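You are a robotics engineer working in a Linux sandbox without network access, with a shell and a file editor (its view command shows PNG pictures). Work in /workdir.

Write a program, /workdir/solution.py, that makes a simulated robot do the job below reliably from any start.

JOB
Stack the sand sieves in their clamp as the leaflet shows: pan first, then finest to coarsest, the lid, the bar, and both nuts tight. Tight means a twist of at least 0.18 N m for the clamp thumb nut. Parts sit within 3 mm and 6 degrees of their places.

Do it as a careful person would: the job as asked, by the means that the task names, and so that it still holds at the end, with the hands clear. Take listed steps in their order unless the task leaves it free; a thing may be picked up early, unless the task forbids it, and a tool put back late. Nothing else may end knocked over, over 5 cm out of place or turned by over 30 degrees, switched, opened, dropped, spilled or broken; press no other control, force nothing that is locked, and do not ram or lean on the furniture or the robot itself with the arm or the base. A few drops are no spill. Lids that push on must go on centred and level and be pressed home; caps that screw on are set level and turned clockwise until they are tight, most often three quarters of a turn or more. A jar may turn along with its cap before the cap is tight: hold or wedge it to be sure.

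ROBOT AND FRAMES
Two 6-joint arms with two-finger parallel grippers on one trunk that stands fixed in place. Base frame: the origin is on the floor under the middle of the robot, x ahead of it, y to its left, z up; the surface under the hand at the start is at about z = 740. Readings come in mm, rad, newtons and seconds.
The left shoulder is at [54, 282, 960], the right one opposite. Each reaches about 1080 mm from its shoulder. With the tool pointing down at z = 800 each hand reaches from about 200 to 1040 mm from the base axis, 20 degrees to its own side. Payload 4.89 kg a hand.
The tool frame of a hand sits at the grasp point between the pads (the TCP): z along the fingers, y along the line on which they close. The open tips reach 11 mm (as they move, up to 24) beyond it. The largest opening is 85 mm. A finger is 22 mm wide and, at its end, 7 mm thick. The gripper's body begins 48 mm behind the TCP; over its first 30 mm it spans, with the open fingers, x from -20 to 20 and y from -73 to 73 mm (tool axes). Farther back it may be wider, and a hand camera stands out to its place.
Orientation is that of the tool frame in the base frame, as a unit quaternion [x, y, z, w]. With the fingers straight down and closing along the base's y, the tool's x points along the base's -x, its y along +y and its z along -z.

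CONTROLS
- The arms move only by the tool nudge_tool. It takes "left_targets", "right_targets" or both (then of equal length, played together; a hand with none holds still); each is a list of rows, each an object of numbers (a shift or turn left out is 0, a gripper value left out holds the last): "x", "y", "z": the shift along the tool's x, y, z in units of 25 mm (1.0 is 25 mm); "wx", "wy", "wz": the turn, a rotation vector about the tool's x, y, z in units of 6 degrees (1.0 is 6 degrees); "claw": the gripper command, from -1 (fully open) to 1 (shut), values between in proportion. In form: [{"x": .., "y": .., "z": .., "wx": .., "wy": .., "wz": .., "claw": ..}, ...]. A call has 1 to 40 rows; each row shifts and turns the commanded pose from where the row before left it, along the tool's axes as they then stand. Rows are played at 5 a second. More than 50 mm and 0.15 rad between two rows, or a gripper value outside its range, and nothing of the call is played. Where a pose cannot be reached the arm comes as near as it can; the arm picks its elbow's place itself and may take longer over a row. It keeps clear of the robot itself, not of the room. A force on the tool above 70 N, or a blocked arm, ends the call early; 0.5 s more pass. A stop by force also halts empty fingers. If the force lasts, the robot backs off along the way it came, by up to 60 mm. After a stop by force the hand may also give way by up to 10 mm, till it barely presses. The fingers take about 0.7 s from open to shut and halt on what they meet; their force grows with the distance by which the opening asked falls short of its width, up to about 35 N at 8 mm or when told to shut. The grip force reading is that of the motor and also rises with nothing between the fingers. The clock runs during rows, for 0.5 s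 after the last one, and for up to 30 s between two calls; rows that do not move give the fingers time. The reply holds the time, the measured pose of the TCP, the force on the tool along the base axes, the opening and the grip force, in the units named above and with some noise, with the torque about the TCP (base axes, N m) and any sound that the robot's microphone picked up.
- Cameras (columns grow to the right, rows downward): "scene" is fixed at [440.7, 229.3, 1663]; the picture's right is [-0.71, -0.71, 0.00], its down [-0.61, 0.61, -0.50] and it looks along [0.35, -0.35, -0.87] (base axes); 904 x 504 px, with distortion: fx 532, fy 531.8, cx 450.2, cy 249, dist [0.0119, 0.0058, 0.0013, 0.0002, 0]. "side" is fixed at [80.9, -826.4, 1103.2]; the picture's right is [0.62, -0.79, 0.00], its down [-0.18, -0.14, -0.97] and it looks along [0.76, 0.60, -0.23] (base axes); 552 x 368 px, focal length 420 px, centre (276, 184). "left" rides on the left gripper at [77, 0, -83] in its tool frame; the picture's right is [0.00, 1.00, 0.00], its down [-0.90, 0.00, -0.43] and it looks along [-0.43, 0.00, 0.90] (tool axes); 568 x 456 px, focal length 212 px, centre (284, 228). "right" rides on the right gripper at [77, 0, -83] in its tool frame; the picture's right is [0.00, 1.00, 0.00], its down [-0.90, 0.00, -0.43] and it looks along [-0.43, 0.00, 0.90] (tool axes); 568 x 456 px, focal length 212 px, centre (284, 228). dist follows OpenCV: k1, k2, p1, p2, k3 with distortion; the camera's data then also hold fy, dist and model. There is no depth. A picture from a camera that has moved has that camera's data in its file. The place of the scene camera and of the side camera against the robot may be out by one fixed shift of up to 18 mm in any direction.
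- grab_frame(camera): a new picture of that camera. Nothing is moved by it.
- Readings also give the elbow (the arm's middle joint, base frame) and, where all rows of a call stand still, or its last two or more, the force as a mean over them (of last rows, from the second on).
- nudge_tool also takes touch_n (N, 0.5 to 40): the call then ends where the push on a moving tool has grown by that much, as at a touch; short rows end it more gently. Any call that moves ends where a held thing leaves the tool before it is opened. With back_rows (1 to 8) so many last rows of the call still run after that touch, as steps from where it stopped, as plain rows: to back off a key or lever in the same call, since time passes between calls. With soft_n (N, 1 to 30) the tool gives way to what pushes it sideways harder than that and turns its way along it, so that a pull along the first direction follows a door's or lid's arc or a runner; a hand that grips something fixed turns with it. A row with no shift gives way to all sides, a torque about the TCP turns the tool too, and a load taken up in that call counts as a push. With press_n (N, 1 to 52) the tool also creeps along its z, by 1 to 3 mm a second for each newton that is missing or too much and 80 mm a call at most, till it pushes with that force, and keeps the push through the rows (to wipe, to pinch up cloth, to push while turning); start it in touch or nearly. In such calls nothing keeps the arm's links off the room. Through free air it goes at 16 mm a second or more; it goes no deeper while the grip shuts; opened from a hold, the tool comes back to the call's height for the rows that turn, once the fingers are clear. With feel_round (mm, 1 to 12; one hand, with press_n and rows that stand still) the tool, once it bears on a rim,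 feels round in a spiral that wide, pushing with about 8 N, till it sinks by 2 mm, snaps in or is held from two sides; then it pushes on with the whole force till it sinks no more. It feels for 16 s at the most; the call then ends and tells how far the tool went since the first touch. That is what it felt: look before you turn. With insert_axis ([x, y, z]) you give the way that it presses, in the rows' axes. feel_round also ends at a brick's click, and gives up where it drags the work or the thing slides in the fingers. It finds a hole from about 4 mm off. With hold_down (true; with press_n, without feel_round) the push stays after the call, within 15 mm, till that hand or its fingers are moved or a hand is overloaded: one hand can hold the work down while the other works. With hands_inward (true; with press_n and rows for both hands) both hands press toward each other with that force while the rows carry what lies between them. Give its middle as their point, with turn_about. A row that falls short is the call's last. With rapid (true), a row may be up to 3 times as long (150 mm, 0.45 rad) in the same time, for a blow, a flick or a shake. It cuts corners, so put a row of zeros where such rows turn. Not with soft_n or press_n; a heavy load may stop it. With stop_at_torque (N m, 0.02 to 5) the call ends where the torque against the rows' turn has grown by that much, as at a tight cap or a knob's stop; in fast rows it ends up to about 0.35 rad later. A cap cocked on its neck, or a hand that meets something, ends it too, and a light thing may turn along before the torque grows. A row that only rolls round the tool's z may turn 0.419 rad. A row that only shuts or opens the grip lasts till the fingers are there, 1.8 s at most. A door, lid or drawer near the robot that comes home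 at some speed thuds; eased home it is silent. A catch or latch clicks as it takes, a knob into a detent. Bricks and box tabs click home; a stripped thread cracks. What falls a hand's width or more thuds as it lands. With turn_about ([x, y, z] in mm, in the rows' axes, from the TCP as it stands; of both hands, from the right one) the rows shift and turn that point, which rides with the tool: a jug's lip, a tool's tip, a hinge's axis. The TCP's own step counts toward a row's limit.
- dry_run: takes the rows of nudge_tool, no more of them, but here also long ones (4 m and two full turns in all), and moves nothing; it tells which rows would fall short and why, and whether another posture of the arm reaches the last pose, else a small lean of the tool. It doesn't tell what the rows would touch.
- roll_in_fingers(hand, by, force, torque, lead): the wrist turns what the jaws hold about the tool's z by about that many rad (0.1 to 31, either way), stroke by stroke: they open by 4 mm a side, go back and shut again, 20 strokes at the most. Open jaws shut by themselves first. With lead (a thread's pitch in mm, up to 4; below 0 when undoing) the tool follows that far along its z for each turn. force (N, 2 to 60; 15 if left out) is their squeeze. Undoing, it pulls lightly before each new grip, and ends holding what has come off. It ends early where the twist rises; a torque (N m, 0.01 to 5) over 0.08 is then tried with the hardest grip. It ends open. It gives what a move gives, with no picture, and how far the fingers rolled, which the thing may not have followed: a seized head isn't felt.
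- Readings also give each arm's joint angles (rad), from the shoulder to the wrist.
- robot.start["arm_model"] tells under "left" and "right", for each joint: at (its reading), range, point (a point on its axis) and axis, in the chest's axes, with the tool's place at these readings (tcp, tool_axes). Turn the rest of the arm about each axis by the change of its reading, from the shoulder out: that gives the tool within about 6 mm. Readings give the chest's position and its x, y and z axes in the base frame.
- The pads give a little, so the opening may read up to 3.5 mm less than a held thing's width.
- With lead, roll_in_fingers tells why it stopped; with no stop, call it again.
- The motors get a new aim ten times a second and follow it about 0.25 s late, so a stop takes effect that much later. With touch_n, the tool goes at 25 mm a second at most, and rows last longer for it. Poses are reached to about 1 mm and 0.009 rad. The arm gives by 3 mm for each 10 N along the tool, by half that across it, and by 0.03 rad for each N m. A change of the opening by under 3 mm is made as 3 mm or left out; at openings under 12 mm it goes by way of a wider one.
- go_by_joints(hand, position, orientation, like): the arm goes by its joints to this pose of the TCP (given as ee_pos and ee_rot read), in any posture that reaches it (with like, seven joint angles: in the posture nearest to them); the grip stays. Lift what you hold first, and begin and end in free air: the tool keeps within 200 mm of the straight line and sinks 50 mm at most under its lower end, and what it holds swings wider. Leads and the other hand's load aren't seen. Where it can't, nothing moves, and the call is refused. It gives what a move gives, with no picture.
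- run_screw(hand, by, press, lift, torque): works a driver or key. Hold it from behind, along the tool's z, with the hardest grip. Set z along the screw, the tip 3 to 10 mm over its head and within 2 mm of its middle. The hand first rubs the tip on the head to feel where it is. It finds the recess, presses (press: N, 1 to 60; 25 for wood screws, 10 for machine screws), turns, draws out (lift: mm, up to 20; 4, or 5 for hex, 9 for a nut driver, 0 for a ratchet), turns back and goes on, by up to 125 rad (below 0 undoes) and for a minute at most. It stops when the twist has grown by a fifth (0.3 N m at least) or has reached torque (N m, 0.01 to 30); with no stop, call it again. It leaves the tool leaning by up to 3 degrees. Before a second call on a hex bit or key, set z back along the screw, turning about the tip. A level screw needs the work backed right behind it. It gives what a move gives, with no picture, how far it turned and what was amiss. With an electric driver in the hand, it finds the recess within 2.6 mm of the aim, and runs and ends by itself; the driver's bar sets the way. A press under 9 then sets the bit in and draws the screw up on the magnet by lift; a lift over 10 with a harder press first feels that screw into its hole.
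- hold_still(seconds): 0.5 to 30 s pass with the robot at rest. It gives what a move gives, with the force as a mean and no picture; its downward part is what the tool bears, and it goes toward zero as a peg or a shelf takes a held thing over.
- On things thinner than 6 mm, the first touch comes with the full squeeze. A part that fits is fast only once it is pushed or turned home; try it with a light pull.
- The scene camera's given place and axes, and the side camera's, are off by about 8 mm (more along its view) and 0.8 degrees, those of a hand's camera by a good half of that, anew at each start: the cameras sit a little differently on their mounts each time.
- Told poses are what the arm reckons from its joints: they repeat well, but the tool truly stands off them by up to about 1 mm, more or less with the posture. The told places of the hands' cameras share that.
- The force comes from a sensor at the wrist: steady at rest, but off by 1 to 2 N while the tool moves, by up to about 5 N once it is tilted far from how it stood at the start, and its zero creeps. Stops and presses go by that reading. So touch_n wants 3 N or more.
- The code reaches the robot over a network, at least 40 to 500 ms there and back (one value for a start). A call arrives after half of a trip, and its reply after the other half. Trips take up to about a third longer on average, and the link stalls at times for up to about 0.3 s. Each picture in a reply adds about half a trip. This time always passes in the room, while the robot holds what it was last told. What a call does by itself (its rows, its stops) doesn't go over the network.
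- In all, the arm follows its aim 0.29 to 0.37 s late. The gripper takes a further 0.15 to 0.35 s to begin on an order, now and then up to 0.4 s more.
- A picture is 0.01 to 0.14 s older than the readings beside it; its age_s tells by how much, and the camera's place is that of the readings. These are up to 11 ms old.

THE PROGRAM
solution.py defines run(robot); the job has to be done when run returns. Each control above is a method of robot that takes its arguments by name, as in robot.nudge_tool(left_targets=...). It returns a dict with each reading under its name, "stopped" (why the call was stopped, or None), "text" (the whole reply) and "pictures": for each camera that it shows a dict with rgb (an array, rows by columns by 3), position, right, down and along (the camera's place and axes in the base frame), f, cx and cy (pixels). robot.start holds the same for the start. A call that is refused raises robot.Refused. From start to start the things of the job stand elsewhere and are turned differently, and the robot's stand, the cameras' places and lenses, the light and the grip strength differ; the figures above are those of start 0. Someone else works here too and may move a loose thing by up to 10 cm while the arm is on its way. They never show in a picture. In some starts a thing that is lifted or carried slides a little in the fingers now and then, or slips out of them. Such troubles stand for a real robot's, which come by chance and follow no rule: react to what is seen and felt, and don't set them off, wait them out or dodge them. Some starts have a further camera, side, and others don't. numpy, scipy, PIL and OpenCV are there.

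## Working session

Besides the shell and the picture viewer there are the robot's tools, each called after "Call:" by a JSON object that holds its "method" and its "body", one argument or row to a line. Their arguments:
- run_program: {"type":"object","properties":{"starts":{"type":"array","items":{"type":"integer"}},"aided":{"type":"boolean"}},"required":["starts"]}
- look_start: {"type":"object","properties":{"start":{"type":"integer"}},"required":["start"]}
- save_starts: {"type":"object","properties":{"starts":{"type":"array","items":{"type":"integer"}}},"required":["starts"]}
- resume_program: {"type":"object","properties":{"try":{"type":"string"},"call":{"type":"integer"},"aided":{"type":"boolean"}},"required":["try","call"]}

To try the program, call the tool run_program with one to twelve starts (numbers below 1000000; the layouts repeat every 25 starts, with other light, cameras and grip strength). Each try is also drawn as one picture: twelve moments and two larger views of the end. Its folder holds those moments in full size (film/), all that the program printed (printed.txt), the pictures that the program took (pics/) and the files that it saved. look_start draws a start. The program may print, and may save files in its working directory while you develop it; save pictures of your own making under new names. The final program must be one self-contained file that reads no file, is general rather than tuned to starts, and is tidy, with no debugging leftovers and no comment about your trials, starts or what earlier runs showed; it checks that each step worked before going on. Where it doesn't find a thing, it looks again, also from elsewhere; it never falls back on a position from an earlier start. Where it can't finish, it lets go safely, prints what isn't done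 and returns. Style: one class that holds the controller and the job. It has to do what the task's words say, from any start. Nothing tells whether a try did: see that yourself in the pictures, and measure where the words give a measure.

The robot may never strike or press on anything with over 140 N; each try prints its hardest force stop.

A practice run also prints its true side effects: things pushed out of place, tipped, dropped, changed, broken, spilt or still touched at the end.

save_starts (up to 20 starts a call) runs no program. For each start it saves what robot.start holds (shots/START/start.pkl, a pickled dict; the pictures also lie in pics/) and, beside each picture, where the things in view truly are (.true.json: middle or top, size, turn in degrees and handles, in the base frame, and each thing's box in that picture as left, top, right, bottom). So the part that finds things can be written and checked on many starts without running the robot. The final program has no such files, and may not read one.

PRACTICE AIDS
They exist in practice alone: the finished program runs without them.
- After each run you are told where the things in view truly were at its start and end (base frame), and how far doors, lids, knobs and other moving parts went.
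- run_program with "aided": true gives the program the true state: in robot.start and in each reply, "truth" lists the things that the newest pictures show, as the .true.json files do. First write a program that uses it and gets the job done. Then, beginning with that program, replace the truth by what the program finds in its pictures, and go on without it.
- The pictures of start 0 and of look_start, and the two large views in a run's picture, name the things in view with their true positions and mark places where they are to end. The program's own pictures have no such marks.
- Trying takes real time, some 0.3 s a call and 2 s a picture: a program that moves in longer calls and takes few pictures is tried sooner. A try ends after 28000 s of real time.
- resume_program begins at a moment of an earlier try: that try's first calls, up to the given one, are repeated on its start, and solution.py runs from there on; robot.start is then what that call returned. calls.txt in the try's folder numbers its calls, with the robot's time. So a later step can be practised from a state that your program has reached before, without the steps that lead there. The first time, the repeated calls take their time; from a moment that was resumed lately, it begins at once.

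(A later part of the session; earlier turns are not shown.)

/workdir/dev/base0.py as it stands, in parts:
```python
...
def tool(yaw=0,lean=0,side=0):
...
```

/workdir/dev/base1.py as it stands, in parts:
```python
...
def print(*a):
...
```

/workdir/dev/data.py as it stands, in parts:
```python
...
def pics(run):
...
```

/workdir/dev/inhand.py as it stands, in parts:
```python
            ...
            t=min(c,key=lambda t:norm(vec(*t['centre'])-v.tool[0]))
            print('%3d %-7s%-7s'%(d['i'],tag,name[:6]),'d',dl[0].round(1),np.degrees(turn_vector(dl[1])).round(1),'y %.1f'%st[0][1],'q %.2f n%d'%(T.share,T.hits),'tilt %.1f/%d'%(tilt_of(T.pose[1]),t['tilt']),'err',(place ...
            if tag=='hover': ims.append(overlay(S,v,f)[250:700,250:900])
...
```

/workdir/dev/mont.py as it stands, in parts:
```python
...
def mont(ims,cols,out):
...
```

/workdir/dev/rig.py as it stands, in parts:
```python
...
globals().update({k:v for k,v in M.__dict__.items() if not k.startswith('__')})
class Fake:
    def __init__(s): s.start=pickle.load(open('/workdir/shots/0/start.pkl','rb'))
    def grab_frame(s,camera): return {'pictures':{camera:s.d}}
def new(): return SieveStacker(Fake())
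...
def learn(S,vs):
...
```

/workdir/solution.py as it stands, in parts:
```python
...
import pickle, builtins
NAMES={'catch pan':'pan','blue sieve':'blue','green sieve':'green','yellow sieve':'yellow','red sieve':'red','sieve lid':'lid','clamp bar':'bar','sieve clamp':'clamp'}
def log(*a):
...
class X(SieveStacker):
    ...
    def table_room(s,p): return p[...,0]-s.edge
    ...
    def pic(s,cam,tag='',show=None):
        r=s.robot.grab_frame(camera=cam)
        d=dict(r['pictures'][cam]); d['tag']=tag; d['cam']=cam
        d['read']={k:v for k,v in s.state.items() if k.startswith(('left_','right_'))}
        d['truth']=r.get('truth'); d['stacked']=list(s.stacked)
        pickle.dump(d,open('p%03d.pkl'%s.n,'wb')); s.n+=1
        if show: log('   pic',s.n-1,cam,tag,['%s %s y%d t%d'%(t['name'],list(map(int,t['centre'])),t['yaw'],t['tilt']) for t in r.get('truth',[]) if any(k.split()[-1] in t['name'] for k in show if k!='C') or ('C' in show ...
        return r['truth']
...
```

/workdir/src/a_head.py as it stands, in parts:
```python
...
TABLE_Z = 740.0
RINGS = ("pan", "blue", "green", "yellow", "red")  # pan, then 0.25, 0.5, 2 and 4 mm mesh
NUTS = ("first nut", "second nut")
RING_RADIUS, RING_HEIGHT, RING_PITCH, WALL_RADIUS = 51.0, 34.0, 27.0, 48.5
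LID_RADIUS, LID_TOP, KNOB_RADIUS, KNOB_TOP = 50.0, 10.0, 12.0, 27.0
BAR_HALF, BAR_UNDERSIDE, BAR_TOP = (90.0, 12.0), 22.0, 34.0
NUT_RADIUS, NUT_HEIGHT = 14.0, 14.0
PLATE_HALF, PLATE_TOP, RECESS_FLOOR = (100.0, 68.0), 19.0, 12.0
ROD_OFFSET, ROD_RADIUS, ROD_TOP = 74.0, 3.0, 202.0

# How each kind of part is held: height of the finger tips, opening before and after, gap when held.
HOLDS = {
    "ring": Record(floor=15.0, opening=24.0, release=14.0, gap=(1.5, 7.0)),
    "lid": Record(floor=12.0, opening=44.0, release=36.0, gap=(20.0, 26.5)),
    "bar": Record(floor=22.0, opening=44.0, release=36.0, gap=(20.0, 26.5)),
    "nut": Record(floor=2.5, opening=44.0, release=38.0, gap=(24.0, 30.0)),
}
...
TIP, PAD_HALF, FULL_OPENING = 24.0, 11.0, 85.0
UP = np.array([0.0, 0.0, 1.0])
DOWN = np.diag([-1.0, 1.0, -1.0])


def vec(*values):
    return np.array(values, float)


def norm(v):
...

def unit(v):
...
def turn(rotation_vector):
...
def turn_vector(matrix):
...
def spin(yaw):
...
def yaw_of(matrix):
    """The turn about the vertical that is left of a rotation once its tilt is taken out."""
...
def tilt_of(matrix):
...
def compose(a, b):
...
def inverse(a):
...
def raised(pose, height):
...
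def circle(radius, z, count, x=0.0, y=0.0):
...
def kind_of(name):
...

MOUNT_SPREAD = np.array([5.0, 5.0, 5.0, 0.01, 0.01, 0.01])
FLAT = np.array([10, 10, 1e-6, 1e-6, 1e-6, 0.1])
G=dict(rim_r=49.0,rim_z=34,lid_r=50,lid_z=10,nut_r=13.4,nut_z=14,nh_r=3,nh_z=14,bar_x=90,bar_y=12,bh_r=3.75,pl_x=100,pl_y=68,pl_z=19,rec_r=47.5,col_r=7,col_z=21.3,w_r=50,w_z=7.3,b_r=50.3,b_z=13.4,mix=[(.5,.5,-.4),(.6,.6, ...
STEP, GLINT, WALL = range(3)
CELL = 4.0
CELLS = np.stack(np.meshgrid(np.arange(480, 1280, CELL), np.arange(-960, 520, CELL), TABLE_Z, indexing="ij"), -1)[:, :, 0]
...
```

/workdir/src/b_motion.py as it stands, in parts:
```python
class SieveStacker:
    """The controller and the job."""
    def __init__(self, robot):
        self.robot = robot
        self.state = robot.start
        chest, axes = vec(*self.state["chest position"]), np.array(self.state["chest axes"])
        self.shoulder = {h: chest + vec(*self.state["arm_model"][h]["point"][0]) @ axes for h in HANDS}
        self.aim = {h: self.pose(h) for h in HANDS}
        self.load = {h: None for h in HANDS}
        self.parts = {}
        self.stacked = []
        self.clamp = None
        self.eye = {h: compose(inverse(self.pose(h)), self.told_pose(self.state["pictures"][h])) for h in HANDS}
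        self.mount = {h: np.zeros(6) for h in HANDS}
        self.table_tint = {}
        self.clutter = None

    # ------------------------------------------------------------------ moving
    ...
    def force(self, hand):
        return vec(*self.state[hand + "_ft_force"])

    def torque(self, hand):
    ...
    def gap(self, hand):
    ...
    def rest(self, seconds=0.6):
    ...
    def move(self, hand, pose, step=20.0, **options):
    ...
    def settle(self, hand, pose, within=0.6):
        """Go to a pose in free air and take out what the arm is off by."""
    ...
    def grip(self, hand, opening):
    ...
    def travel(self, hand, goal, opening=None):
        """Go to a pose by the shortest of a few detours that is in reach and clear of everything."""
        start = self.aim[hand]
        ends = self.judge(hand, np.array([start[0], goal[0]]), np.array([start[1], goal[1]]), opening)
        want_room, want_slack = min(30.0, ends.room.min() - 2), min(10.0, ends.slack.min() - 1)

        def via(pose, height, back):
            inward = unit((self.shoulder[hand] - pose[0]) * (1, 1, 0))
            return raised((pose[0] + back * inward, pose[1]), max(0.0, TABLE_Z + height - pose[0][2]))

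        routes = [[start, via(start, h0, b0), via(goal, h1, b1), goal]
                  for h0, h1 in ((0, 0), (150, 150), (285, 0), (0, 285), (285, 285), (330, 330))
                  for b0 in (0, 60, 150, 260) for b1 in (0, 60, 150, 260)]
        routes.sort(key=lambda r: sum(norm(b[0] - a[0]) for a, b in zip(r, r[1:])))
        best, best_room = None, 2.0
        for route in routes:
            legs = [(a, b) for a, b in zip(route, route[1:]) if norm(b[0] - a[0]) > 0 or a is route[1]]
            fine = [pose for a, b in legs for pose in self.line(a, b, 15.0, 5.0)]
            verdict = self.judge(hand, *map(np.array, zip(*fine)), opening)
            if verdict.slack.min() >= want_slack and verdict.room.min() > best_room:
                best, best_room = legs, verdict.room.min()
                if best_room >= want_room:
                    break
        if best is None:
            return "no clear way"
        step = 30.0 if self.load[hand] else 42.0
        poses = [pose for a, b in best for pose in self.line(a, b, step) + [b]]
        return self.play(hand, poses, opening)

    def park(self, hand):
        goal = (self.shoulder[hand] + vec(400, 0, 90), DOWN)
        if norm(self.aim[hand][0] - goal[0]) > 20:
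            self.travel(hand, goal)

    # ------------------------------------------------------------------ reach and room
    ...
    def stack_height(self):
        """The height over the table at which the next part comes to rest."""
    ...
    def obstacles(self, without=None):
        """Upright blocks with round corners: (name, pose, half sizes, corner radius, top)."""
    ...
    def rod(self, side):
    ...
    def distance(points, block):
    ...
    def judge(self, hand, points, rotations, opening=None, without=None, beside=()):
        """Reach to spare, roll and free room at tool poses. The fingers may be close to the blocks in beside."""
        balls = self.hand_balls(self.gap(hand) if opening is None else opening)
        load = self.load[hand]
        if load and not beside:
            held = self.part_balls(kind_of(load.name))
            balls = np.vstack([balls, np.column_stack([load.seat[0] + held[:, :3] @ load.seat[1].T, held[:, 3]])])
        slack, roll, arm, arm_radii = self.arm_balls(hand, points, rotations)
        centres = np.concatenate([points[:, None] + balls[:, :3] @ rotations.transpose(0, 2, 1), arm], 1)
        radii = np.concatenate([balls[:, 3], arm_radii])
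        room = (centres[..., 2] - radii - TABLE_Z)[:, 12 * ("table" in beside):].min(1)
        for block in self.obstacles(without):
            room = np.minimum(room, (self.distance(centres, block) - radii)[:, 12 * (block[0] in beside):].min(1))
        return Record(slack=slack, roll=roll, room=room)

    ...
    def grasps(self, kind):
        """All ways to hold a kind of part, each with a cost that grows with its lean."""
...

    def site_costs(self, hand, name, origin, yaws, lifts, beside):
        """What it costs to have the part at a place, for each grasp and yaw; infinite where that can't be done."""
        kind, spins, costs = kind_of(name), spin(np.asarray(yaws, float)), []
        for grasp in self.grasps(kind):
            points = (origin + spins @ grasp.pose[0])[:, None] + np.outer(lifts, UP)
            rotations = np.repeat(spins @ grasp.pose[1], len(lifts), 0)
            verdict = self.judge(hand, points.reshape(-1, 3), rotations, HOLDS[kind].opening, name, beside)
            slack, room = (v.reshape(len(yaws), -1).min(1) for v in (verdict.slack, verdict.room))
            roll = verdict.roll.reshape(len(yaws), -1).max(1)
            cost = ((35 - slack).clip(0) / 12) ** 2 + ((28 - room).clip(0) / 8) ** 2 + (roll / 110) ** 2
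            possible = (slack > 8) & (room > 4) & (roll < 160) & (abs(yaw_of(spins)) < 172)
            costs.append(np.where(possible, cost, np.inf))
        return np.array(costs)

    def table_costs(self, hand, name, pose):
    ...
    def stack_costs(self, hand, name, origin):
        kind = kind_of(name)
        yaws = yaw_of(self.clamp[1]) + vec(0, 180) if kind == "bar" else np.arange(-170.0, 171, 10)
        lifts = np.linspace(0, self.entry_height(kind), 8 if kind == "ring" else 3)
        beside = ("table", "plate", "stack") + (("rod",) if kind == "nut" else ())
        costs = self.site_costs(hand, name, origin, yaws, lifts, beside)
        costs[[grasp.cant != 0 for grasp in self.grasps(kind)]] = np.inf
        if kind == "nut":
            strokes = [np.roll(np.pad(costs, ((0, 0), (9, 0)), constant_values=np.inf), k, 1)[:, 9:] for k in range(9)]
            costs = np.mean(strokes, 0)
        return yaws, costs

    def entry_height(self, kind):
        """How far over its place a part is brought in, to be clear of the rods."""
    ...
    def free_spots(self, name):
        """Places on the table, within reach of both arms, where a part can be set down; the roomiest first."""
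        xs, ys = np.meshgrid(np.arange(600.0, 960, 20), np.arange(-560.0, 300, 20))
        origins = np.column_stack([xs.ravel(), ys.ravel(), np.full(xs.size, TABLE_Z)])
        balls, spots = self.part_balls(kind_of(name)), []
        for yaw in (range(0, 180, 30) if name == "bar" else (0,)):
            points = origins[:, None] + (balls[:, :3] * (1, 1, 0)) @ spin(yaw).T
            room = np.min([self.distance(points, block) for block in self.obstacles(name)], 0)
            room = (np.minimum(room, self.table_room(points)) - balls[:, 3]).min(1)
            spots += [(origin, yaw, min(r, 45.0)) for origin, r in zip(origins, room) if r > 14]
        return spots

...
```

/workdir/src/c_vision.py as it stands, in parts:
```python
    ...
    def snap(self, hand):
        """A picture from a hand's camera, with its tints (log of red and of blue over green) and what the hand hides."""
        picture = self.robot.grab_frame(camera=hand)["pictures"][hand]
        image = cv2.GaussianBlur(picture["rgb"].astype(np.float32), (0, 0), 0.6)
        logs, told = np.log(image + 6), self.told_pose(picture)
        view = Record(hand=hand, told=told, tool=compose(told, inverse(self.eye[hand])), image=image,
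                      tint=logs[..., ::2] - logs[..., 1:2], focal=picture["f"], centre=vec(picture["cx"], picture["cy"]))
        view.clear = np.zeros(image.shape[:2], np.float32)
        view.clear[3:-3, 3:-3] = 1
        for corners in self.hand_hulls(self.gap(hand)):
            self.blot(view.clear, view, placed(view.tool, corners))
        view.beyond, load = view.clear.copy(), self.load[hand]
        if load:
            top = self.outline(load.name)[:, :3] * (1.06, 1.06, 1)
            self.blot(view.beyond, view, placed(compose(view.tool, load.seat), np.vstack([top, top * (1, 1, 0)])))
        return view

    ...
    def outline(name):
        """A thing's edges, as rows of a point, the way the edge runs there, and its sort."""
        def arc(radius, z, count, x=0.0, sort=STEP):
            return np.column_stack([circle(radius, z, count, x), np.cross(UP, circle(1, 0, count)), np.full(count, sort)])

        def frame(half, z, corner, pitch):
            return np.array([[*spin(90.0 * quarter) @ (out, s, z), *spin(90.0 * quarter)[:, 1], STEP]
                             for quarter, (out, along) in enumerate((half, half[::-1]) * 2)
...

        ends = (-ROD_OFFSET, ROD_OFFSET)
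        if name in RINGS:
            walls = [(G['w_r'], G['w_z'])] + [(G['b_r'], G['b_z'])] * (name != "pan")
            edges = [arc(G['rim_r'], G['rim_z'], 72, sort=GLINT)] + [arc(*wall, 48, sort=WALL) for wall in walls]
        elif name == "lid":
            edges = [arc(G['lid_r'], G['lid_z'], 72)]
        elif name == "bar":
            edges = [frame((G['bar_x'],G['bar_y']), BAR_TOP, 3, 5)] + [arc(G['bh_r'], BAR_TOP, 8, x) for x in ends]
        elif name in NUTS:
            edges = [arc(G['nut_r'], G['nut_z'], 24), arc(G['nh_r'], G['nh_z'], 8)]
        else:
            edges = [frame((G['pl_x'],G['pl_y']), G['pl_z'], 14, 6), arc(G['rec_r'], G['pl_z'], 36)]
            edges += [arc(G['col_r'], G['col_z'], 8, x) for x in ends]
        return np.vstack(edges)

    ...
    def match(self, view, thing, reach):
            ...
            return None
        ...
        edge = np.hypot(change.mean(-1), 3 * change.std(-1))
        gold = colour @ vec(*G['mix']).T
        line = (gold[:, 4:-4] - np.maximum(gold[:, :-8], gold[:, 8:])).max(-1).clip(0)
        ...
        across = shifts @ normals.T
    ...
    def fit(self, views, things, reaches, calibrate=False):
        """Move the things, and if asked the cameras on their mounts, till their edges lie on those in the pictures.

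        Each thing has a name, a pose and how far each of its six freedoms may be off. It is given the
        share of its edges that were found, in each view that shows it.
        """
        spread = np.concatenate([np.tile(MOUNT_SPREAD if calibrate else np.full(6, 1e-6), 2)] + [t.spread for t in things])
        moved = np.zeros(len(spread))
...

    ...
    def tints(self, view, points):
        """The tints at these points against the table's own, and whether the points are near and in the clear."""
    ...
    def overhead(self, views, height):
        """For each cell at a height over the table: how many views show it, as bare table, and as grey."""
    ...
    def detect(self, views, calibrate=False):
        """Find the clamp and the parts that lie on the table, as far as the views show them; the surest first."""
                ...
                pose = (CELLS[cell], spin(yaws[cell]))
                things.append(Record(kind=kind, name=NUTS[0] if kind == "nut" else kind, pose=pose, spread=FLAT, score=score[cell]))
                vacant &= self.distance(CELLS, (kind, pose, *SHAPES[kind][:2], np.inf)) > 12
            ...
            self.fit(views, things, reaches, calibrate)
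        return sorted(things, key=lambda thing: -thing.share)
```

```bash
cd /workdir && cp -r src src_v0 && python3 - <<'E'
s=open('src/a_head.py').read()
a=s.index('MOUNT_SPREAD'); s=s[:a].rstrip()+'\n'
s=s.replace('''def vec(*values):''','''# Seeing. A tint is the log of red over green and of blue over green, less that of the table.
GREY = (-0.31, 0.07)
TINTS = {  # of the wall (both), of the floor and of the middle (blue only)
    "pan": (0.34, -0.85, -0.64, -0.62), "lid": (-0.05, -0.65, -0.68, 0.04),
    "blue": (-0.5, 0.5, -0.04, -0.04), "green": (-0.65, -0.45, 0.02, 0.02),
    "yellow": (0.0, -1.15, -0.03, -0.03), "red": (0.9, -0.15, 0.0, 0.0),
}
SHAPES = {  # from above: half sizes, corner radius, height, and how far in from the outline it is solid
    "clamp": (PLATE_HALF, 0, PLATE_TOP, 18), "ring": ((0, 0), LID_RADIUS, 20, 16),
    "bar": (BAR_HALF, 0, BAR_TOP, 12), "nut": ((0, 0), NUT_RADIUS, NUT_HEIGHT, 14),
}
STEP, GLINT, WALL = range(3)  # sorts of edge: between two colours, a bright line, a step on an upright wall
CELL = 4.0
CELLS = np.stack(np.meshgrid(np.arange(480, 1280, CELL), np.arange(-960, 520, CELL), TABLE_Z, indexing="ij"), -1)[:, :, 0]
LOOKOUTS = {  # x, y, yaw and lean of the tool
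    "right": ((740, -620, 0, 0), (850, -620, -25, 20), (860, -400, 15, 20), (740, -420, -70, 0), (760, -260, 70, 0),
              (760, -170, 0, 0)),
    "left": ((740, 220, 0, 0), (830, 200, -5, 20), (840, 20, -25, 20), (740, 60, 70, 0), (700, -20, -70, 0),
             (720, -90, 0, 0)),
}
LOOK_HEIGHT = TABLE_Z + 300

# How far a pose may be off before a picture is taken: shifts in mm, turns in rad.
ON_MOUNT = (5.0, 5.0, 5.0, 0.01, 0.01, 0.01)
ON_TABLE = (10.0, 10.0, 1e-6, 1e-6, 1e-6, 0.1)
WELL_KNOWN = (1.0, 1.0, 1e-6, 1e-6, 1e-6, 0.004)
IN_HAND = (4.0, 0.8, 4.0, 0.02, 0.08, 0.01)
ON_STACK = (3.0, 3.0, 3.0, 0.04, 0.04, 0.02)


def vec(*values):''')
s=s.replace('''UP = np.array''','''UP = np.array''').replace('DOWN = np.diag([-1.0, 1.0, -1.0])\n\n\n','DOWN = np.diag([-1.0, 1.0, -1.0])\n\n')
s=s.replace('''# How each kind of part is held''','''THREAD_PITCH, TIGHT_TWIST = 1.0, 0.28  # the twist (N m) leaves a margin over the 0.18 asked for

# How each kind of part is held''').replace("202.0\n\nTHREAD","202.0\nTHREAD")
open('src/a_head.py','w').write(s+'\n\n')

s=open('src/c_vision.py').read()
for k,v in {"(G['w_r'], G['w_z'])":"(50.0, 7.3)","(G['b_r'], G['b_z'])":"(49.9, 12.8)","G['rim_r'], G['rim_z']":"49.0, RING_HEIGHT","G['lid_r'], G['lid_z']":"LID_RADIUS, LID_TOP",
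 "(G['bar_x'],G['bar_y'])":"BAR_HALF","G['bh_r']":"3.7","G['nut_r'], G['nut_z']":"NUT_RADIUS - 0.6, NUT_HEIGHT","G['nh_r'], G['nh_z']":"ROD_RADIUS, NUT_HEIGHT","(G['pl_x'],G['pl_y']), G['pl_z']":"PLATE_HALF, PLATE_TOP",
 "G['rec_r'], G['pl_z']":"47.6, PLATE_TOP","G['col_r'], G['col_z']":"7.0, PLATE_TOP + 2.5","vec(*G['mix']).T":"vec((0.5, 0.5, -0.4), (0.6, 0.6, -1.2)).T",
 "np.tile(MOUNT_SPREAD if calibrate else np.full(6, 1e-6), 2)":"2 * (ON_MOUNT if calibrate else (1e-6,) * 6)","spread=FLAT":"spread=ON_TABLE"}.items():
    assert k in s,k; s=s.replace(k,v)
s=s.replace('''        return sorted(things, key=lambda thing: -thing.share)
''','''        return sorted(filter(self.believable, things), key=lambda thing: -thing.share)

    @staticmethod
    def believable(thing):
        return thing.hits > 10 and thing.share > (0.38 if thing.name in RINGS else 0.55)

    def sight(self, view, name, pose, spread, reach=12):
        """The pose of a thing that should be at about this pose, or None if the picture doesn't show it there."""
        thing = Record(name=name, pose=pose, spread=spread)
        self.fit([view], [thing], (reach, 4, 2))
        return thing.pose if self.believable(thing) else None

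    def register(self, things):
        """Take note of what was found on the table; gives the names."""
        taken = self.stacked + [load.name for load in self.load.values() if load]
        noted = []
        for thing in things:
            if thing.name == "clamp" and "clamp" not in noted:
                if self.clamp and self.clamp[1][:, 0] @ thing.pose[1][:, 0] < 0:
                    thing.pose = (thing.pose[0], spin(180.0) @ thing.pose[1])
                self.clamp = thing.pose
            elif thing.name not in (*NUTS, *taken, *noted):
                self.parts[thing.name] = thing.pose
            else:
                continue
            noted.append(thing.name)
        nuts = [thing.pose for thing in things if thing.name in NUTS][:2]
        pairs = [(norm(self.parts[name][0] - pose[0]) if name in self.parts else 150.0, name, i)
                 for name in NUTS if name not in taken for i, pose in enumerate(nuts)]
        for _, name, i in sorted(pairs):
            if name not in noted and nuts[i]:
                self.parts[name], nuts[i] = nuts[i], None
                noted.append(name)
        return noted

    def map_table(self, views):
        """Note how far each cell is from the table's edge, and how far each spot over it is from other things on it."""
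        seen, bare, _ = self.overhead(views, 0)
        known = np.min([self.distance(CELLS, block) for block in self.obstacles()], 0) < 30
        labels = ndimage.label(ndimage.binary_opening(bare > 0.25 * seen, iterations=2) | known)[0]
        top = labels == 1 + np.argmax(np.bincount(labels.ravel())[1:])
        self.margin = CELL * ndimage.distance_transform_edt(np.pad(top, 1))[1:-1, 1:-1]
        hull = cv2.fillConvexPoly(np.zeros(top.shape, np.uint8), cv2.convexHull(cv2.findNonZero(np.uint8(top))), 1)
        layers = [ndimage.binary_opening(ndimage.binary_erosion(hull, iterations=6) & ~top & (seen > 0), iterations=2)]
        for height in np.arange(1, 8) * LAYER:
            layers.append(layers[-1] & (self.overhead(views, height - LAYER / 2)[1] == 0))
        solid = np.stack(layers + [np.zeros_like(top)] * 5, -1)
        if solid.any():
            self.clutter = ndimage.distance_transform_edt(~solid, (CELL, CELL, LAYER)).astype(np.float32)

    @staticmethod
    def look_up(grid, points):
        index = np.round((points - CELLS[0, 0]) / (CELL, CELL, LAYER)).astype(int)
        return grid[tuple(index[..., i].clip(0, size - 1) for i, size in enumerate(grid.shape))]
''')
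s=s.replace(", score=score[cell]))","))")
s=s.replace('''        Each thing has a name, a pose and how far each of its six freedoms may be off. It is given the
        share of its edges that were found, in each view that shows it.''','''        Each thing has a name, a pose and how far each of its six freedoms may be off. It is given the
        number and the share of its edge points that were found.''')
open('src/c_vision.py','w').write(s)
s=open('src/a_head.py').read().replace("CELL = 4.0","CELL, LAYER = 4.0, 36.0"); open('src/a_head.py','w').write(s)

s=open('src/b_motion.py').read()
s=s.replace('''        self.clutter = None
''','''        self.margin = np.zeros(CELLS.shape[:2])
        self.clutter = np.full((1, 1, 1), np.inf)
        self.top_offset = np.zeros(3)
        self.nuts = {}
''')
s=s.replace('''        room = (centres[..., 2] - radii - TABLE_Z)[:, 12 * ("table" in beside):].min(1)
''','''        room = (centres[..., 2] - radii - TABLE_Z)[:, 12 * ("table" in beside):].min(1)
        room = np.minimum(room, (self.look_up(self.clutter, centres) - radii).min(1))
''')
s=s.replace("self.table_room(points)","self.look_up(self.margin, points)")
s=s.replace('''    def site_costs(self, hand, name, origin, yaws, lifts, beside):''','''    def options(self, hand, name):
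        """The grasps to choose from; only the present one if the hand holds the part."""
        load = self.load[hand]
        return [Record(cant=0, cost=0, pose=inverse(load.seat))] if load else self.grasps(kind_of(name))

    def site_costs(self, hand, name, origin, yaws, lifts, beside):''').replace('''        for grasp in self.grasps(kind):
            points = (origin''','''        for grasp in self.options(hand, name):
            points = (origin''').replace("costs[[grasp.cant != 0 for grasp in self.grasps(kind)]]","costs[[grasp.cant != 0 for grasp in self.options(hand, name)]]")
s=s.replace('''        goal = (self.shoulder[hand] + vec(400, 0, 90), DOWN)
        if norm(self.aim[hand][0] - goal[0]) > 20:
            self.travel(hand, goal)
''','''        if norm(self.aim[hand][0] - self.parking(hand)) > 20:
            self.travel(hand, (self.parking(hand), DOWN))

    def parking(self, hand):
        return self.shoulder[hand] + vec(400, 0, 90)

    def make_way_for(self, hand):
        self.park(HANDS[1 - HANDS.index(hand)])

    def rise(self, hand, height):
        return self.move(hand, raised(self.aim[hand], height))
''')
s=s.replace('''        routes.sort(key=lambda r: sum(norm(b[0] - a[0]) for a, b in zip(r, r[1:])))
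''','''        load = self.load[hand]

        def length(route):  # what is carried had better stay over the table
            astray = load and any(self.look_up(self.margin, compose(pose, load.seat)[0]) == 0 for pose in route[1:3])
            return sum(norm(b[0] - a[0]) for a, b in zip(route, route[1:])) + (400 if astray else 0)

        routes.sort(key=length)
''').replace("step = 30.0 if self.load[hand] else 42.0","step = 30.0 if load else 42.0")
open('src/b_motion.py','w').write(s)
E
cat > src/d_job.py <<'E'

    # ------------------------------------------------------------------ looking round

    def look_from(self, hand, x, y, yaw, lean):
        """A picture from high over the table, from as near to that place as the arm can be."""
        rotation = spin(float(yaw)) @ turn(vec(0, -np.radians(lean), 0)) @ DOWN
        points = np.linspace(vec(x, y, LOOK_HEIGHT), self.parking(hand), 30)
        opening = None if self.load[hand] else FULL_OPENING
        verdict = self.judge(hand, points, np.array([rotation] * len(points)), opening)
        self.make_way_for(hand)
        self.travel(hand, (points[np.argmax((verdict.slack > 15) & (verdict.room > 25))], rotation), opening)
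        return self.snap(hand)

    def survey(self, ahead=0, aside=0, turned=0):
        return [self.look_from(hand, x + ahead, y + aside, yaw + turned, lean)
                for hand in HANDS for x, y, yaw, lean in LOOKOUTS[hand]]

    def take_stock(self):
        """Find everything, and with it where the cameras truly sit on the hands."""
        views = self.survey()
        for hand in HANDS:
            middle = [self.tints(view, CELLS[50:130, 60:320]) for view in views if view.hand == hand]
            self.table_tint[hand] = np.median(np.vstack([tint[seen] for tint, seen in middle]), 0)
        for change in ((50, 110, 25), (-50, -110, -25), None):
            noted = self.register(self.detect(views, calibrate=True))
            missing = [name for name in ("clamp", *PARTS) if name not in noted]
            if not missing:
                return self.map_table(views)
            if change is None:
                raise RuntimeError("found no " + " and no ".join(missing))
            self.parts, self.clamp = {}, None
            views += self.survey(*change)

    def search(self, name, hand):
        """Find a thing that isn't where it was: first from a few sides of that place, then all over the table."""
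        spot = (self.clamp if name == "clamp" else self.parts[name])[0]
        outward = spot - self.shoulder[hand]
        views = []
        for swing in (0, 45, -45):
            yaw = np.degrees(np.arctan2(outward[1], outward[0])) + swing
            views.append(self.look_from(hand, *(spot - 70 * spin(yaw)[:, 0])[:2], yaw, 20))
            if len(views) > 1 and name in self.register(self.detect(views)):
                return
        if self.load[hand]:
            self.put_aside(hand)
        for change in ((0, 0, 0), (50, 110, 25), (-50, -110, -25)):
            if name in self.register(self.detect(self.survey(*change))):
                return
        raise RuntimeError(f"can't find the {name} any more")

    # ------------------------------------------------------------------ taking and carrying

    def take(self, name, transfer):
        """Close in on a part, making sure on the way that it is still there; grip it and lift it."""
        hand, hold, planned = transfer.hand, HOLDS[kind_of(name)], self.parts[name]

        def grasp():
            origin, rotation = self.parts[name]
            return compose((origin, rotation @ planned[1].T @ spin(transfer.pick_yaw)), transfer.grasp)

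        self.make_way_for(hand)
        if self.travel(hand, raised(grasp(), 70), hold.opening):
            self.park(hand)
            return False
        for height in (30, 0):
            pose = self.sight(self.snap(hand), name, self.parts[name], ON_TABLE)
            self.parts[name] = pose or self.parts[name]
            if pose is None or norm(pose[0] - planned[0]) > 6:
                break
            if height == 0:
                self.settle(hand, raised(grasp(), 30), 0.8)
            self.move(hand, raised(grasp(), height), 5, touch_n=6)
            if abs(self.pose(hand)[0][2] - grasp()[0][2] - height) > 3:
                pose = None
                break
        else:
            self.grip(hand, 0)
            self.load[hand] = Record(name=name, seat=compose(inverse(self.pose(hand)), compose(grasp(), inverse(transfer.grasp))))
            del self.parts[name]
            if self.holding(hand):
                self.rise(hand, 70)
            return self.check_load(hand) is not None
        self.move(hand, (vec(*self.aim[hand][0][:2], grasp()[0][2] + 70), self.aim[hand][1]))
        if pose is None:
            self.search(name, hand)
        return False

    def holding(self, hand):
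        low, high = HOLDS[kind_of(self.load[hand].name)].gap
        return low < self.gap(hand) < high

    def held_pose(self, hand):
        return compose(self.pose(hand), self.load[hand].seat)

    def tool_for(self, hand, pose):
        """Where the tool has to be for what it holds to be at this pose."""
        return compose(pose, inverse(self.load[hand].seat))

    def check_load(self, hand):
        """See how the part sits in the fingers now, and give the picture. None if it is gone; it is then looked for."""
        load = self.load[hand]
        if self.holding(hand):
            view = self.snap(hand)
            pinch = vec(0, 0, TIP - 10)
            for swing, reach in ((0, 14), (0, 30), (12, 20), (-12, 20), (25, 20), (-25, 20)):
                rotation = turn(vec(0, np.radians(swing), 0))
                guess = compose(view.tool, compose((pinch - rotation @ pinch, rotation), load.seat))
                pose = self.sight(view, load.name, guess, IN_HAND, reach)
                if pose:
                    load.seat = compose(inverse(view.tool), pose)
                    break
            self.rest(0.5)
            if self.holding(hand):
                return view
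        self.let_go(hand)
        self.rise(hand, max(0.0, TABLE_Z + 110 - self.aim[hand][0][2]))
        self.search(load.name, hand)
        return None

    def let_go(self, hand):
        """Open the fingers; the part is taken to be on the table below till it is seen elsewhere."""
        name, (origin, rotation) = self.load[hand].name, self.held_pose(hand)
        self.grip(hand, HOLDS[kind_of(name)].release)
        self.load[hand] = None
        self.parts[name] = (vec(*origin[:2], TABLE_Z), spin(yaw_of(rotation)))

    def lower(self, hand, depth, touch=3.5):
        """Go straight down by that much, or till the tool bears on something."""
        self.rest(0.5)
        free, end = self.force(hand), raised(self.aim[hand], -depth)
        for _ in range(4):
            if not self.move(hand, end, 1.0, touch_n=touch, free=False) or not self.holding(hand):
                break
            self.rest(0.5)
            if (self.force(hand) - free)[2] > 0.4 * touch:
                break

    def set_down(self, hand, pose):
        if self.travel(hand, self.tool_for(hand, raised(pose, 70))) == "no clear way":
            return False
        if self.check_load(hand):
            self.move(hand, self.tool_for(hand, raised(pose, 10)), 5, touch_n=6)
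            self.lower(hand, 18)
            self.let_go(hand)
            self.rise(hand, 70)
        return True

    def put_aside(self, hand):
        """Set what the hand holds down on a free spot of the table."""
        name, here = self.load[hand].name, self.held_pose(hand)[0]
        for spot, yaw, _ in sorted(self.free_spots(name), key=lambda s: 0.1 * norm(s[0] - here) - s[2])[:200]:
            yaws, costs = self.table_costs(hand, name, (spot, spin(float(yaw))))
            if costs.min() < 8 and self.set_down(hand, (spot, spin(yaws[np.argmin(costs)]))):
                return
        raise RuntimeError(f"found no room to set the {name} down")

    # ------------------------------------------------------------------ stacking

    def place_of(self, name):
        """Where a part's underside belongs; a ring or the lid goes into the ring below as that stands."""
        foot = self.rod(self.nuts[name].side) if name in NUTS else self.clamp[0] + self.top_offset * (name != "bar")
        return foot + self.stack_height() * UP

    def bring(self, hand):
        """Carry the held part to over its place, which is checked from there. Gives the part's yaw, or None."""
        name = self.load[hand].name
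        for _ in range(4):
            yaws, costs = self.stack_costs(hand, name, self.place_of(name))
            yaw, planned = yaws[np.argmin(costs)], self.clamp
            over = raised((self.place_of(name), spin(yaw)), self.entry_height(kind_of(name)))
            if not np.isfinite(costs.min()) or self.travel(hand, self.tool_for(hand, over)) == "no clear way":
                return None
            view = self.check_load(hand)
            if view is None:
                return None
            pose = self.sight(view, "clamp", self.clamp, ON_TABLE if len(self.stacked) < 6 else WELL_KNOWN)
            if pose:
                self.clamp = pose
            else:
                self.search("clamp", hand)
                if not self.load[hand]:
                    return None
            if norm(self.held_pose(hand)[0] - over[0]) < 5 and norm(self.clamp[0] - planned[0]) < 4 or (
                    pose is None and norm(self.clamp[0] - planned[0]) < 4
                    and not self.travel(hand, self.tool_for(hand, over))):
                return yaw - yaw_of(planned[1])
        return None

    def nest(self, hand, yaw):
        """Lower the held part into its place; where it lands on an edge, try again a little to one side."""
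        name = self.load[hand].name
        catch, home = {"bar": (ROD_TOP - self.stack_height() - BAR_UNDERSIDE, 11.5),
                       "nut": (ROD_TOP - self.stack_height(), ROD_TOP - self.stack_height() - 2.5)
                       }.get(kind_of(name), (RING_HEIGHT - RING_PITCH, 2.8))

        def over(nudge, height):
            return self.tool_for(hand, (self.place_of(name) + nudge + height * UP, spin(yaw) @ self.clamp[1]))

        for nudge in np.vstack([np.zeros((2, 3)), circle(1.5, 0, 6), circle(3.0, 0, 10)]):
            self.move(hand, over(nudge, catch + 9), 6, touch_n=8)
            view = self.check_load(hand)
            if view is None:
                return False
            self.clamp = self.sight(view, "clamp", self.clamp, WELL_KNOWN, 5) or self.clamp
            self.settle(hand, over(nudge, catch + 4), 0.5)
            self.lower(hand, catch + 8)
            if name in NUTS and self.holding(hand) and (self.held_pose(hand)[0] - self.place_of(name))[2] > home:
                self.play(hand, [self.aim[hand]] * 3, press_n=6, feel_round=4,
                          insert_axis=[float(v) for v in -self.aim[hand][1][2]])
                self.aim[hand] = self.pose(hand)
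            if self.check_load(hand) is None:
                return False
            height = (self.held_pose(hand)[0] - self.place_of(name))[2]
            if height < home:
                return True
            self.rise(hand, max(0.0, catch + 4 - height))
        self.move(hand, over(0, self.entry_height(kind_of(name))))
        return False

    def leave(self, hand):
        """Let go of a nested part and see that it sits right."""
        name, rotation = self.load[hand].name, self.held_pose(hand)[1]
        self.let_go(hand)
        del self.parts[name]
        self.rise(hand, 45)
        view = self.snap(hand)
        self.rise(hand, max(0.0, self.entry_height(kind_of(name)) - 45))
        self.clamp = self.sight(view, "clamp", self.clamp, WELL_KNOWN, 5) or self.clamp
        pose = self.sight(view, name, (self.place_of(name), spin(yaw_of(rotation))), ON_STACK)
        if pose is None or abs(pose[0] - self.place_of(name))[2] > 2.8 or tilt_of(pose[1]) > 4:
            raise RuntimeError(f"the {name} doesn't sit right")
        offset = (pose[0] - self.clamp[0]) * (1, 1, 0)
        self.top_offset = unit(offset) * max(0.0, norm(offset) - 0.5)

    def install(self, name):
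        """Fetch a part, by way of a spot in between if need be, and put it in its place."""
        for _ in range(12):
            transfer = self.plan(name, self.place_of(name))
            if transfer is None:
                raise RuntimeError(f"no hand can bring the {name} to its place")
            hand = transfer.hand
            if not self.take(name, transfer):
                continue
            if transfer.spot is not None:
                self.set_down(hand, (transfer.spot, spin(transfer.place_yaw)))
            elif (yaw := self.bring(hand)) is not None and self.nest(hand, yaw):
                if name in NUTS:
                    self.start_nut(hand)
                else:
                    self.leave(hand)
                self.stacked.append(name)
                return
            if self.load[hand]:
                self.put_aside(hand)
        raise RuntimeError(f"the {name} wouldn't go into its place")
E
cat > src/e_nuts.py <<'E'

    # ------------------------------------------------------------------ the nuts

    def share_rods(self):
        """Give each nut the rod that is the easier to bring it to."""
        def cost(name, side):
            transfer = self.plan(name, self.rod(side) + self.stack_height() * UP)
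            return transfer.cost if transfer else 1e3

        side = min((1, -1), key=lambda s: cost(NUTS[0], s) + cost(NUTS[1], -s))
        self.nuts = {name: Record(name=name, side=s) for name, s in zip(NUTS, (side, -side))}

    def start_nut(self, hand):
        """Run a nut that sits on the tip of its rod down to just over the bar."""
        nut = self.nuts[self.load[hand].name]
        origin, rotation = self.held_pose(hand)
        nut.hand, nut.origin, nut.yaw, nut.gripped, nut.turned = hand, origin, yaw_of(rotation), True, 0.0
        nut.grasp = compose(inverse((origin, spin(nut.yaw))), self.pose(hand))
        yaws = nut.yaw + np.arange(-180.0, 181, 10)
        good = (self.site_costs(hand, nut.name, origin, yaws, (0, 35), ("table", "plate", "stack", "rod"))[0] < 12) & (abs(yaws) < 172)
        good[18] = True
        runs = ndimage.label(good)[0]
        span = yaws[runs == runs[18]]
        nut.low = max(span[0], min(nut.yaw - 90, span[-1] - 180))
        nut.high = min(span[-1], nut.low + 180)
        nut.free = None
        self.load[hand] = None
        self.screw(nut, 5.5 * 360, 0.12)
        self.quit_nut(nut)

    def nut_tool(self, nut, yaw, lift=0.0):
        return compose((nut.origin + lift * UP, spin(yaw)), nut.grasp)

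    def wrench(self, nut, readings):
        """Force on the tool and twist about the nut's axis, in axes that turn with the tool."""
        total = np.zeros(4)
        for _ in range(readings):
            self.rest(0.5)
            force = self.force(nut.hand)
            twist = self.torque(nut.hand) + np.cross(self.pose(nut.hand)[0] - nut.origin, force) / 1000
            total += (*force @ spin(nut.yaw), twist[2])
        return total / readings

    def regrip(self, nut):
        """Open, swing back to the start of a stroke and grip the nut anew."""
        hand = nut.hand
        self.grip(hand, HOLDS["nut"].release)
        yaws = np.linspace(nut.yaw, nut.high, int((nut.high - nut.yaw) / 8) + 2)[1:]
        self.play(hand, [self.nut_tool(nut, yaw) for yaw in yaws], free=False)
        nut.yaw = nut.high
        nut.free = self.wrench(nut, 2)
        self.grip(hand, 0)
        nut.gripped = True

    def screw(self, nut, degrees, limit):
        """Turn a nut clockwise, stroke by stroke, by that much or till its twist reaches the limit. Gives the twist."""
        hand, goal, twist = nut.hand, nut.turned + degrees, 0.0
        while nut.turned < goal - 1 and twist < limit:
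            if not nut.gripped or nut.yaw < nut.low + 5:
                self.regrip(nut)
            angle = min(nut.yaw - nut.low, goal - nut.turned, 180 if twist < 0.08 else 20)
            steps = np.linspace(0, angle, int(angle / 8) + 2)[1:]
            poses = [self.nut_tool(nut, nut.yaw - step, -THREAD_PITCH * step / 360) for step in steps]
            stopped = self.play(hand, poses, free=False, stop_at_torque=0.15)
            if stopped:
                angle = nut.yaw - yaw_of(self.pose(hand)[1] @ nut.grasp[1].T)
            nut.yaw, nut.turned = nut.yaw - angle, nut.turned + max(angle, 2.0)
            nut.origin = nut.origin - THREAD_PITCH * angle / 360 * UP
            if nut.free is not None:
                load = self.wrench(nut, 2) - nut.free
                twist = load[3]
                nut.origin = nut.origin + spin(nut.yaw) @ (load[:3] * (0.1, 0.1, 0)).clip(-0.7, 0.7)
        return twist

    def quit_nut(self, nut):
        self.grip(nut.hand, HOLDS["nut"].release)
        nut.gripped = False
        self.rise(nut.hand, 35)

    def tighten(self):
        """Tighten the nuts in turn, a little at a time, so that the bar stays level."""
        tight = 0
        for visit in range(14):
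            nut = self.nuts[NUTS[visit % 2]]
            self.make_way_for(nut.hand)
            nut.yaw = nut.high
            if self.travel(nut.hand, self.nut_tool(nut, nut.yaw, 35), HOLDS["nut"].release):
                continue
            self.move(nut.hand, self.nut_tool(nut, nut.yaw), 5, touch_n=6)
            before = nut.turned
            twist = self.screw(nut, 180, TIGHT_TWIST)
            self.quit_nut(nut)
            tight = tight + 1 if twist >= TIGHT_TWIST else 0
            if tight == 2:
                return
        raise RuntimeError("the nuts didn't come tight")

    # ------------------------------------------------------------------ the job

    def work(self):
        try:
            self.take_stock()
            for name in PARTS:
                if name == NUTS[0]:
                    self.share_rods()
                self.install(name)
            self.tighten()
            print("The sieves are stacked and both nuts are tight.")
        except (RuntimeError, self.robot.Refused) as trouble:
            left = [name for name in PARTS if name not in self.stacked]
            print(f"Not done: {trouble}. Not in place: {', '.join(left) or 'nothing'}; the nuts are not known to be tight.")
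        for hand in HANDS:
            if self.load[hand]:
                self.put_aside(hand)
            self.park(hand)


def run(robot):
    SieveStacker(robot).work()
E
python3 - <<'E'
s=open('/workdir/src/a_head.py').read()
s=s.replace('RING_RADIUS, RING_HEIGHT','PARTS = (*RINGS, "lid", "bar", *NUTS)\nRING_RADIUS, RING_HEIGHT',1)
open('/workdir/src/a_head.py','w').write(s)
E
cat > dev/trace.py <<'E'


import pickle, builtins, time, traceback
NAMES={'catch pan':'pan','blue sieve':'blue','green sieve':'green','yellow sieve':'yellow','red sieve':'red','sieve lid':'lid','clamp bar':'bar','sieve clamp':'clamp'}
def log(*a):
    with open('log.txt','a') as f: builtins.print(*a,file=f)
def r1(v,n=1): return np.round(v,n).tolist()
class X(SieveStacker):
    n=0; calls=0; truth=None
    def __init__(s,robot):
        class R:
            def __getattr__(q,k):
                f=getattr(robot,k)
                if k in('start','Refused'): return f
                def g(**kw):
                    s.calls+=1; r=f(**kw)
                    if k=='grab_frame':
                        s.truth=r.get('truth'); s.last=dict(r['pictures'][kw['camera']],cam=kw['camera'])
                    return r
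                return g
        super().__init__(R())
    def L(s,*a): log('[%d t%.0f p%d]'%(s.calls,s.state['t'],s.n-1),*a)
    def snap(s,hand):
        v=super().snap(hand); d=s.last
        d.update(tag=sys._getframe(1).f_code.co_name+' '+(s.load[hand].name if s.load[hand] else ''),read={k:x for k,x in s.state.items() if k.startswith(('left_','right_'))},truth=s.truth,stacked=list(s.stacked),
                 mem=dict(parts=dict(s.parts),clamp=s.clamp,mount=dict(s.mount),table_tint=dict(s.table_tint),load={h:l and Record(**vars(l)) for h,l in s.load.items()}))
        pickle.dump(d,open('p%03d.pkl'%s.n,'wb')); s.n+=1
        return v
    def play(s,hand,poses,opening=None,free=True,**o):
        r=super().play(hand,poses,opening,free,**o)
        if 'feel_round' in o: s.L('   feel',[l[:160] for l in s.state['text'].split('\n') if 'touch' in l or 'felt' in l])
        elif r and not('touch_n' in o and sys._getframe(2).f_code.co_name=='lower'): s.L('   STOP',sys._getframe(2).f_code.co_name,str(r)[:110],'F',s.state[hand+'_ft_force'],'gap',s.gap(hand))
        snd=[l[:120] for l in s.state['text'].split('\n') if 'sound' in l.lower() or 'heard' in l.lower() or 'microphone' in l.lower()]
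        if snd: s.L('   SOUND',snd)
        return r
    def travel(s,hand,goal,opening=None):
        r=super().travel(hand,goal,opening)
        if r=='no clear way': s.L('   NOWAY',sys._getframe(1).f_code.co_name,hand,r1(s.aim[hand][0],0),r1(goal[0],0))
        return r
    def register(s,things):
        r=super().register(things); s.L('register',' '.join('%s(%.0f,%.0f)%.2f'%(t.name[:3],*t.pose[0][:2],t.share) for t in things)); return r
    def plan(s,name,origin):
        t0=time.time(); p=super().plan(name,origin)
        s.L('PLAN',name,p and (p.hand,'lean',p.lean,round(p.pick_yaw),round(p.place_yaw),p.spot is not None and r1(p.spot[:2],0),'cost %.1f'%p.cost),'%.1fs'%(time.time()-t0)); return p
    def sight(s,view,name,pose,spread,reach=12):
        th=Record(name=name,pose=pose,spread=spread); s.fit([view],[th],(reach,4,2)); ok=s.believable(th)
        d=compose(inverse(pose),th.pose); who=sys._getframe(1).f_code.co_name
        tr=[t for t in s.truth or [] if NAMES.get(t['name'])==name or (name in NUTS and 'nut' in t['name'])]
        t=tr and min(tr,key=lambda t:norm(vec(*t['centre'])-pose[0]))
        if not ok or norm(d[0])>1.2 or who=='leave' or VERBOSE:
            s.L('   see',who,name,'OK' if ok else 'NO','q%.2f n%d'%(th.share,th.hits),'d',r1(d[0]),r1(np.degrees(turn_vector(d[1]))),'at',r1(th.pose[0]),'tilt %.1f'%tilt_of(th.pose[1]),*(['true',t['centre'],t['tilt']] if t else []))
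        return th.pose if ok else None
    def search(s,name,hand): s.L('SEARCH',name,sys._getframe(1).f_code.co_name,'gap',s.gap(hand)); return super().search(name,hand)
    def put_aside(s,hand): s.L('ASIDE',sys._getframe(1).f_code.co_name); return super().put_aside(hand)
    def lower(s,hand,depth,touch=3.5):
        super().lower(hand,depth,touch); n=s.load[hand].name
        s.L('   lowered',n,r1(s.held_pose(hand)[0]-s.place_of(n)),'F',s.state[hand+'_ft_force'],'gap',s.gap(hand))
    def wrench(s,nut,n):
        w=super().wrench(nut,n)
        if sys._getframe(1).f_code.co_name=='screw': s.L('   %s turned %.0f yaw %.0f [%.0f..%.0f]'%(nut.name[:3],nut.turned,nut.yaw,nut.low,nut.high),r1(w-nut.free,2),'o',r1(nut.origin),'gap',s.gap(nut.hand))
        return w
import sys
VERBOSE=False
def run(robot):
    s=X(robot); t0=time.time()
    try: s.work()
    except Exception: log(traceback.format_exc()); raise
    s.L('END',s.stacked,'%.0fs'%(time.time()-t0))
E
cat > mk.sh <<'E'
#!/bin/bash
cd /workdir
if [ "$1" = final ]; then cat src/*.py > solution.py; else cat src/*.py dev/trace.py "$@" > solution.py; fi
python3 -c "compile(open('solution.py').read(),'s','exec')"
E
chmod +x mk.sh; ./mk.sh; cd dev; sed -i 's/^class Fake/FLAT=ON_TABLE\nclass Fake/' rig.py; python3 - <<'E'
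from rig import *
ims=[]
for s in (50,53,56,57):
    S=new(); ds=[d for d in pics('017_start%d'%s) if d['tag']=='survey']; vs=[snap(S,d) for d in ds]
    learn(S,vs); t0=time.time(); print(S.register(S.detect(vs,True))); S.map_table(vs); print(time.time()-t0)
    im=np.dstack([(S.margin>0)*120,(S.clutter==0).sum(-1)*30,S.margin.clip(0,100)*2]).astype(np.uint8)[::-1,::-1]; ims.append(cv2.resize(im,None,fx=2,fy=2))
    for n in('pan','bar',NUTS[0]):
        t0=time.time(); p=S.plan(n,S.clamp[0]+100*UP); print(n,p and p.cost,time.time()-t0)
mont(ims,2,'../pics/m.png')
E
```

```text
['lid', 'bar', 'clamp', 'green', 'red', 'blue', 'yellow', 'pan', 'first nut', 'second nut']
2.7019736766815186
pan 0.44385136500358696 0.46094679832458496
bar None 1.4302160739898682
first nut None 2.5242669582366943
['lid', 'bar', 'red', 'yellow', 'clamp', 'green', 'blue', 'pan', 'first nut', 'second nut']
2.566239833831787
pan 0.34511575035498404 0.4327259063720703
bar 2.5202523061463866 0.06468868255615234
first nut 4.408536863002537 0.13570785522460938
['lid', 'bar', 'green', 'clamp', 'red', 'yellow', 'pan', 'blue', 'first nut', 'second nut']
2.667935371398926
pan 0.8359693783257198 0.45194482803344727
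bar 6.923083042380715 0.06534218788146973
first nut None 2.1156578063964844
['lid', 'bar', 'green', 'clamp', 'red', 'yellow', 'pan', 'blue', 'first nut', 'second nut']
2.6957032680511475
pan 0.9013918605812576 0.43277907371520996
bar 4.403213187401672 0.06555008888244629
first nut 5.855570874401504 0.1264514923095703
```

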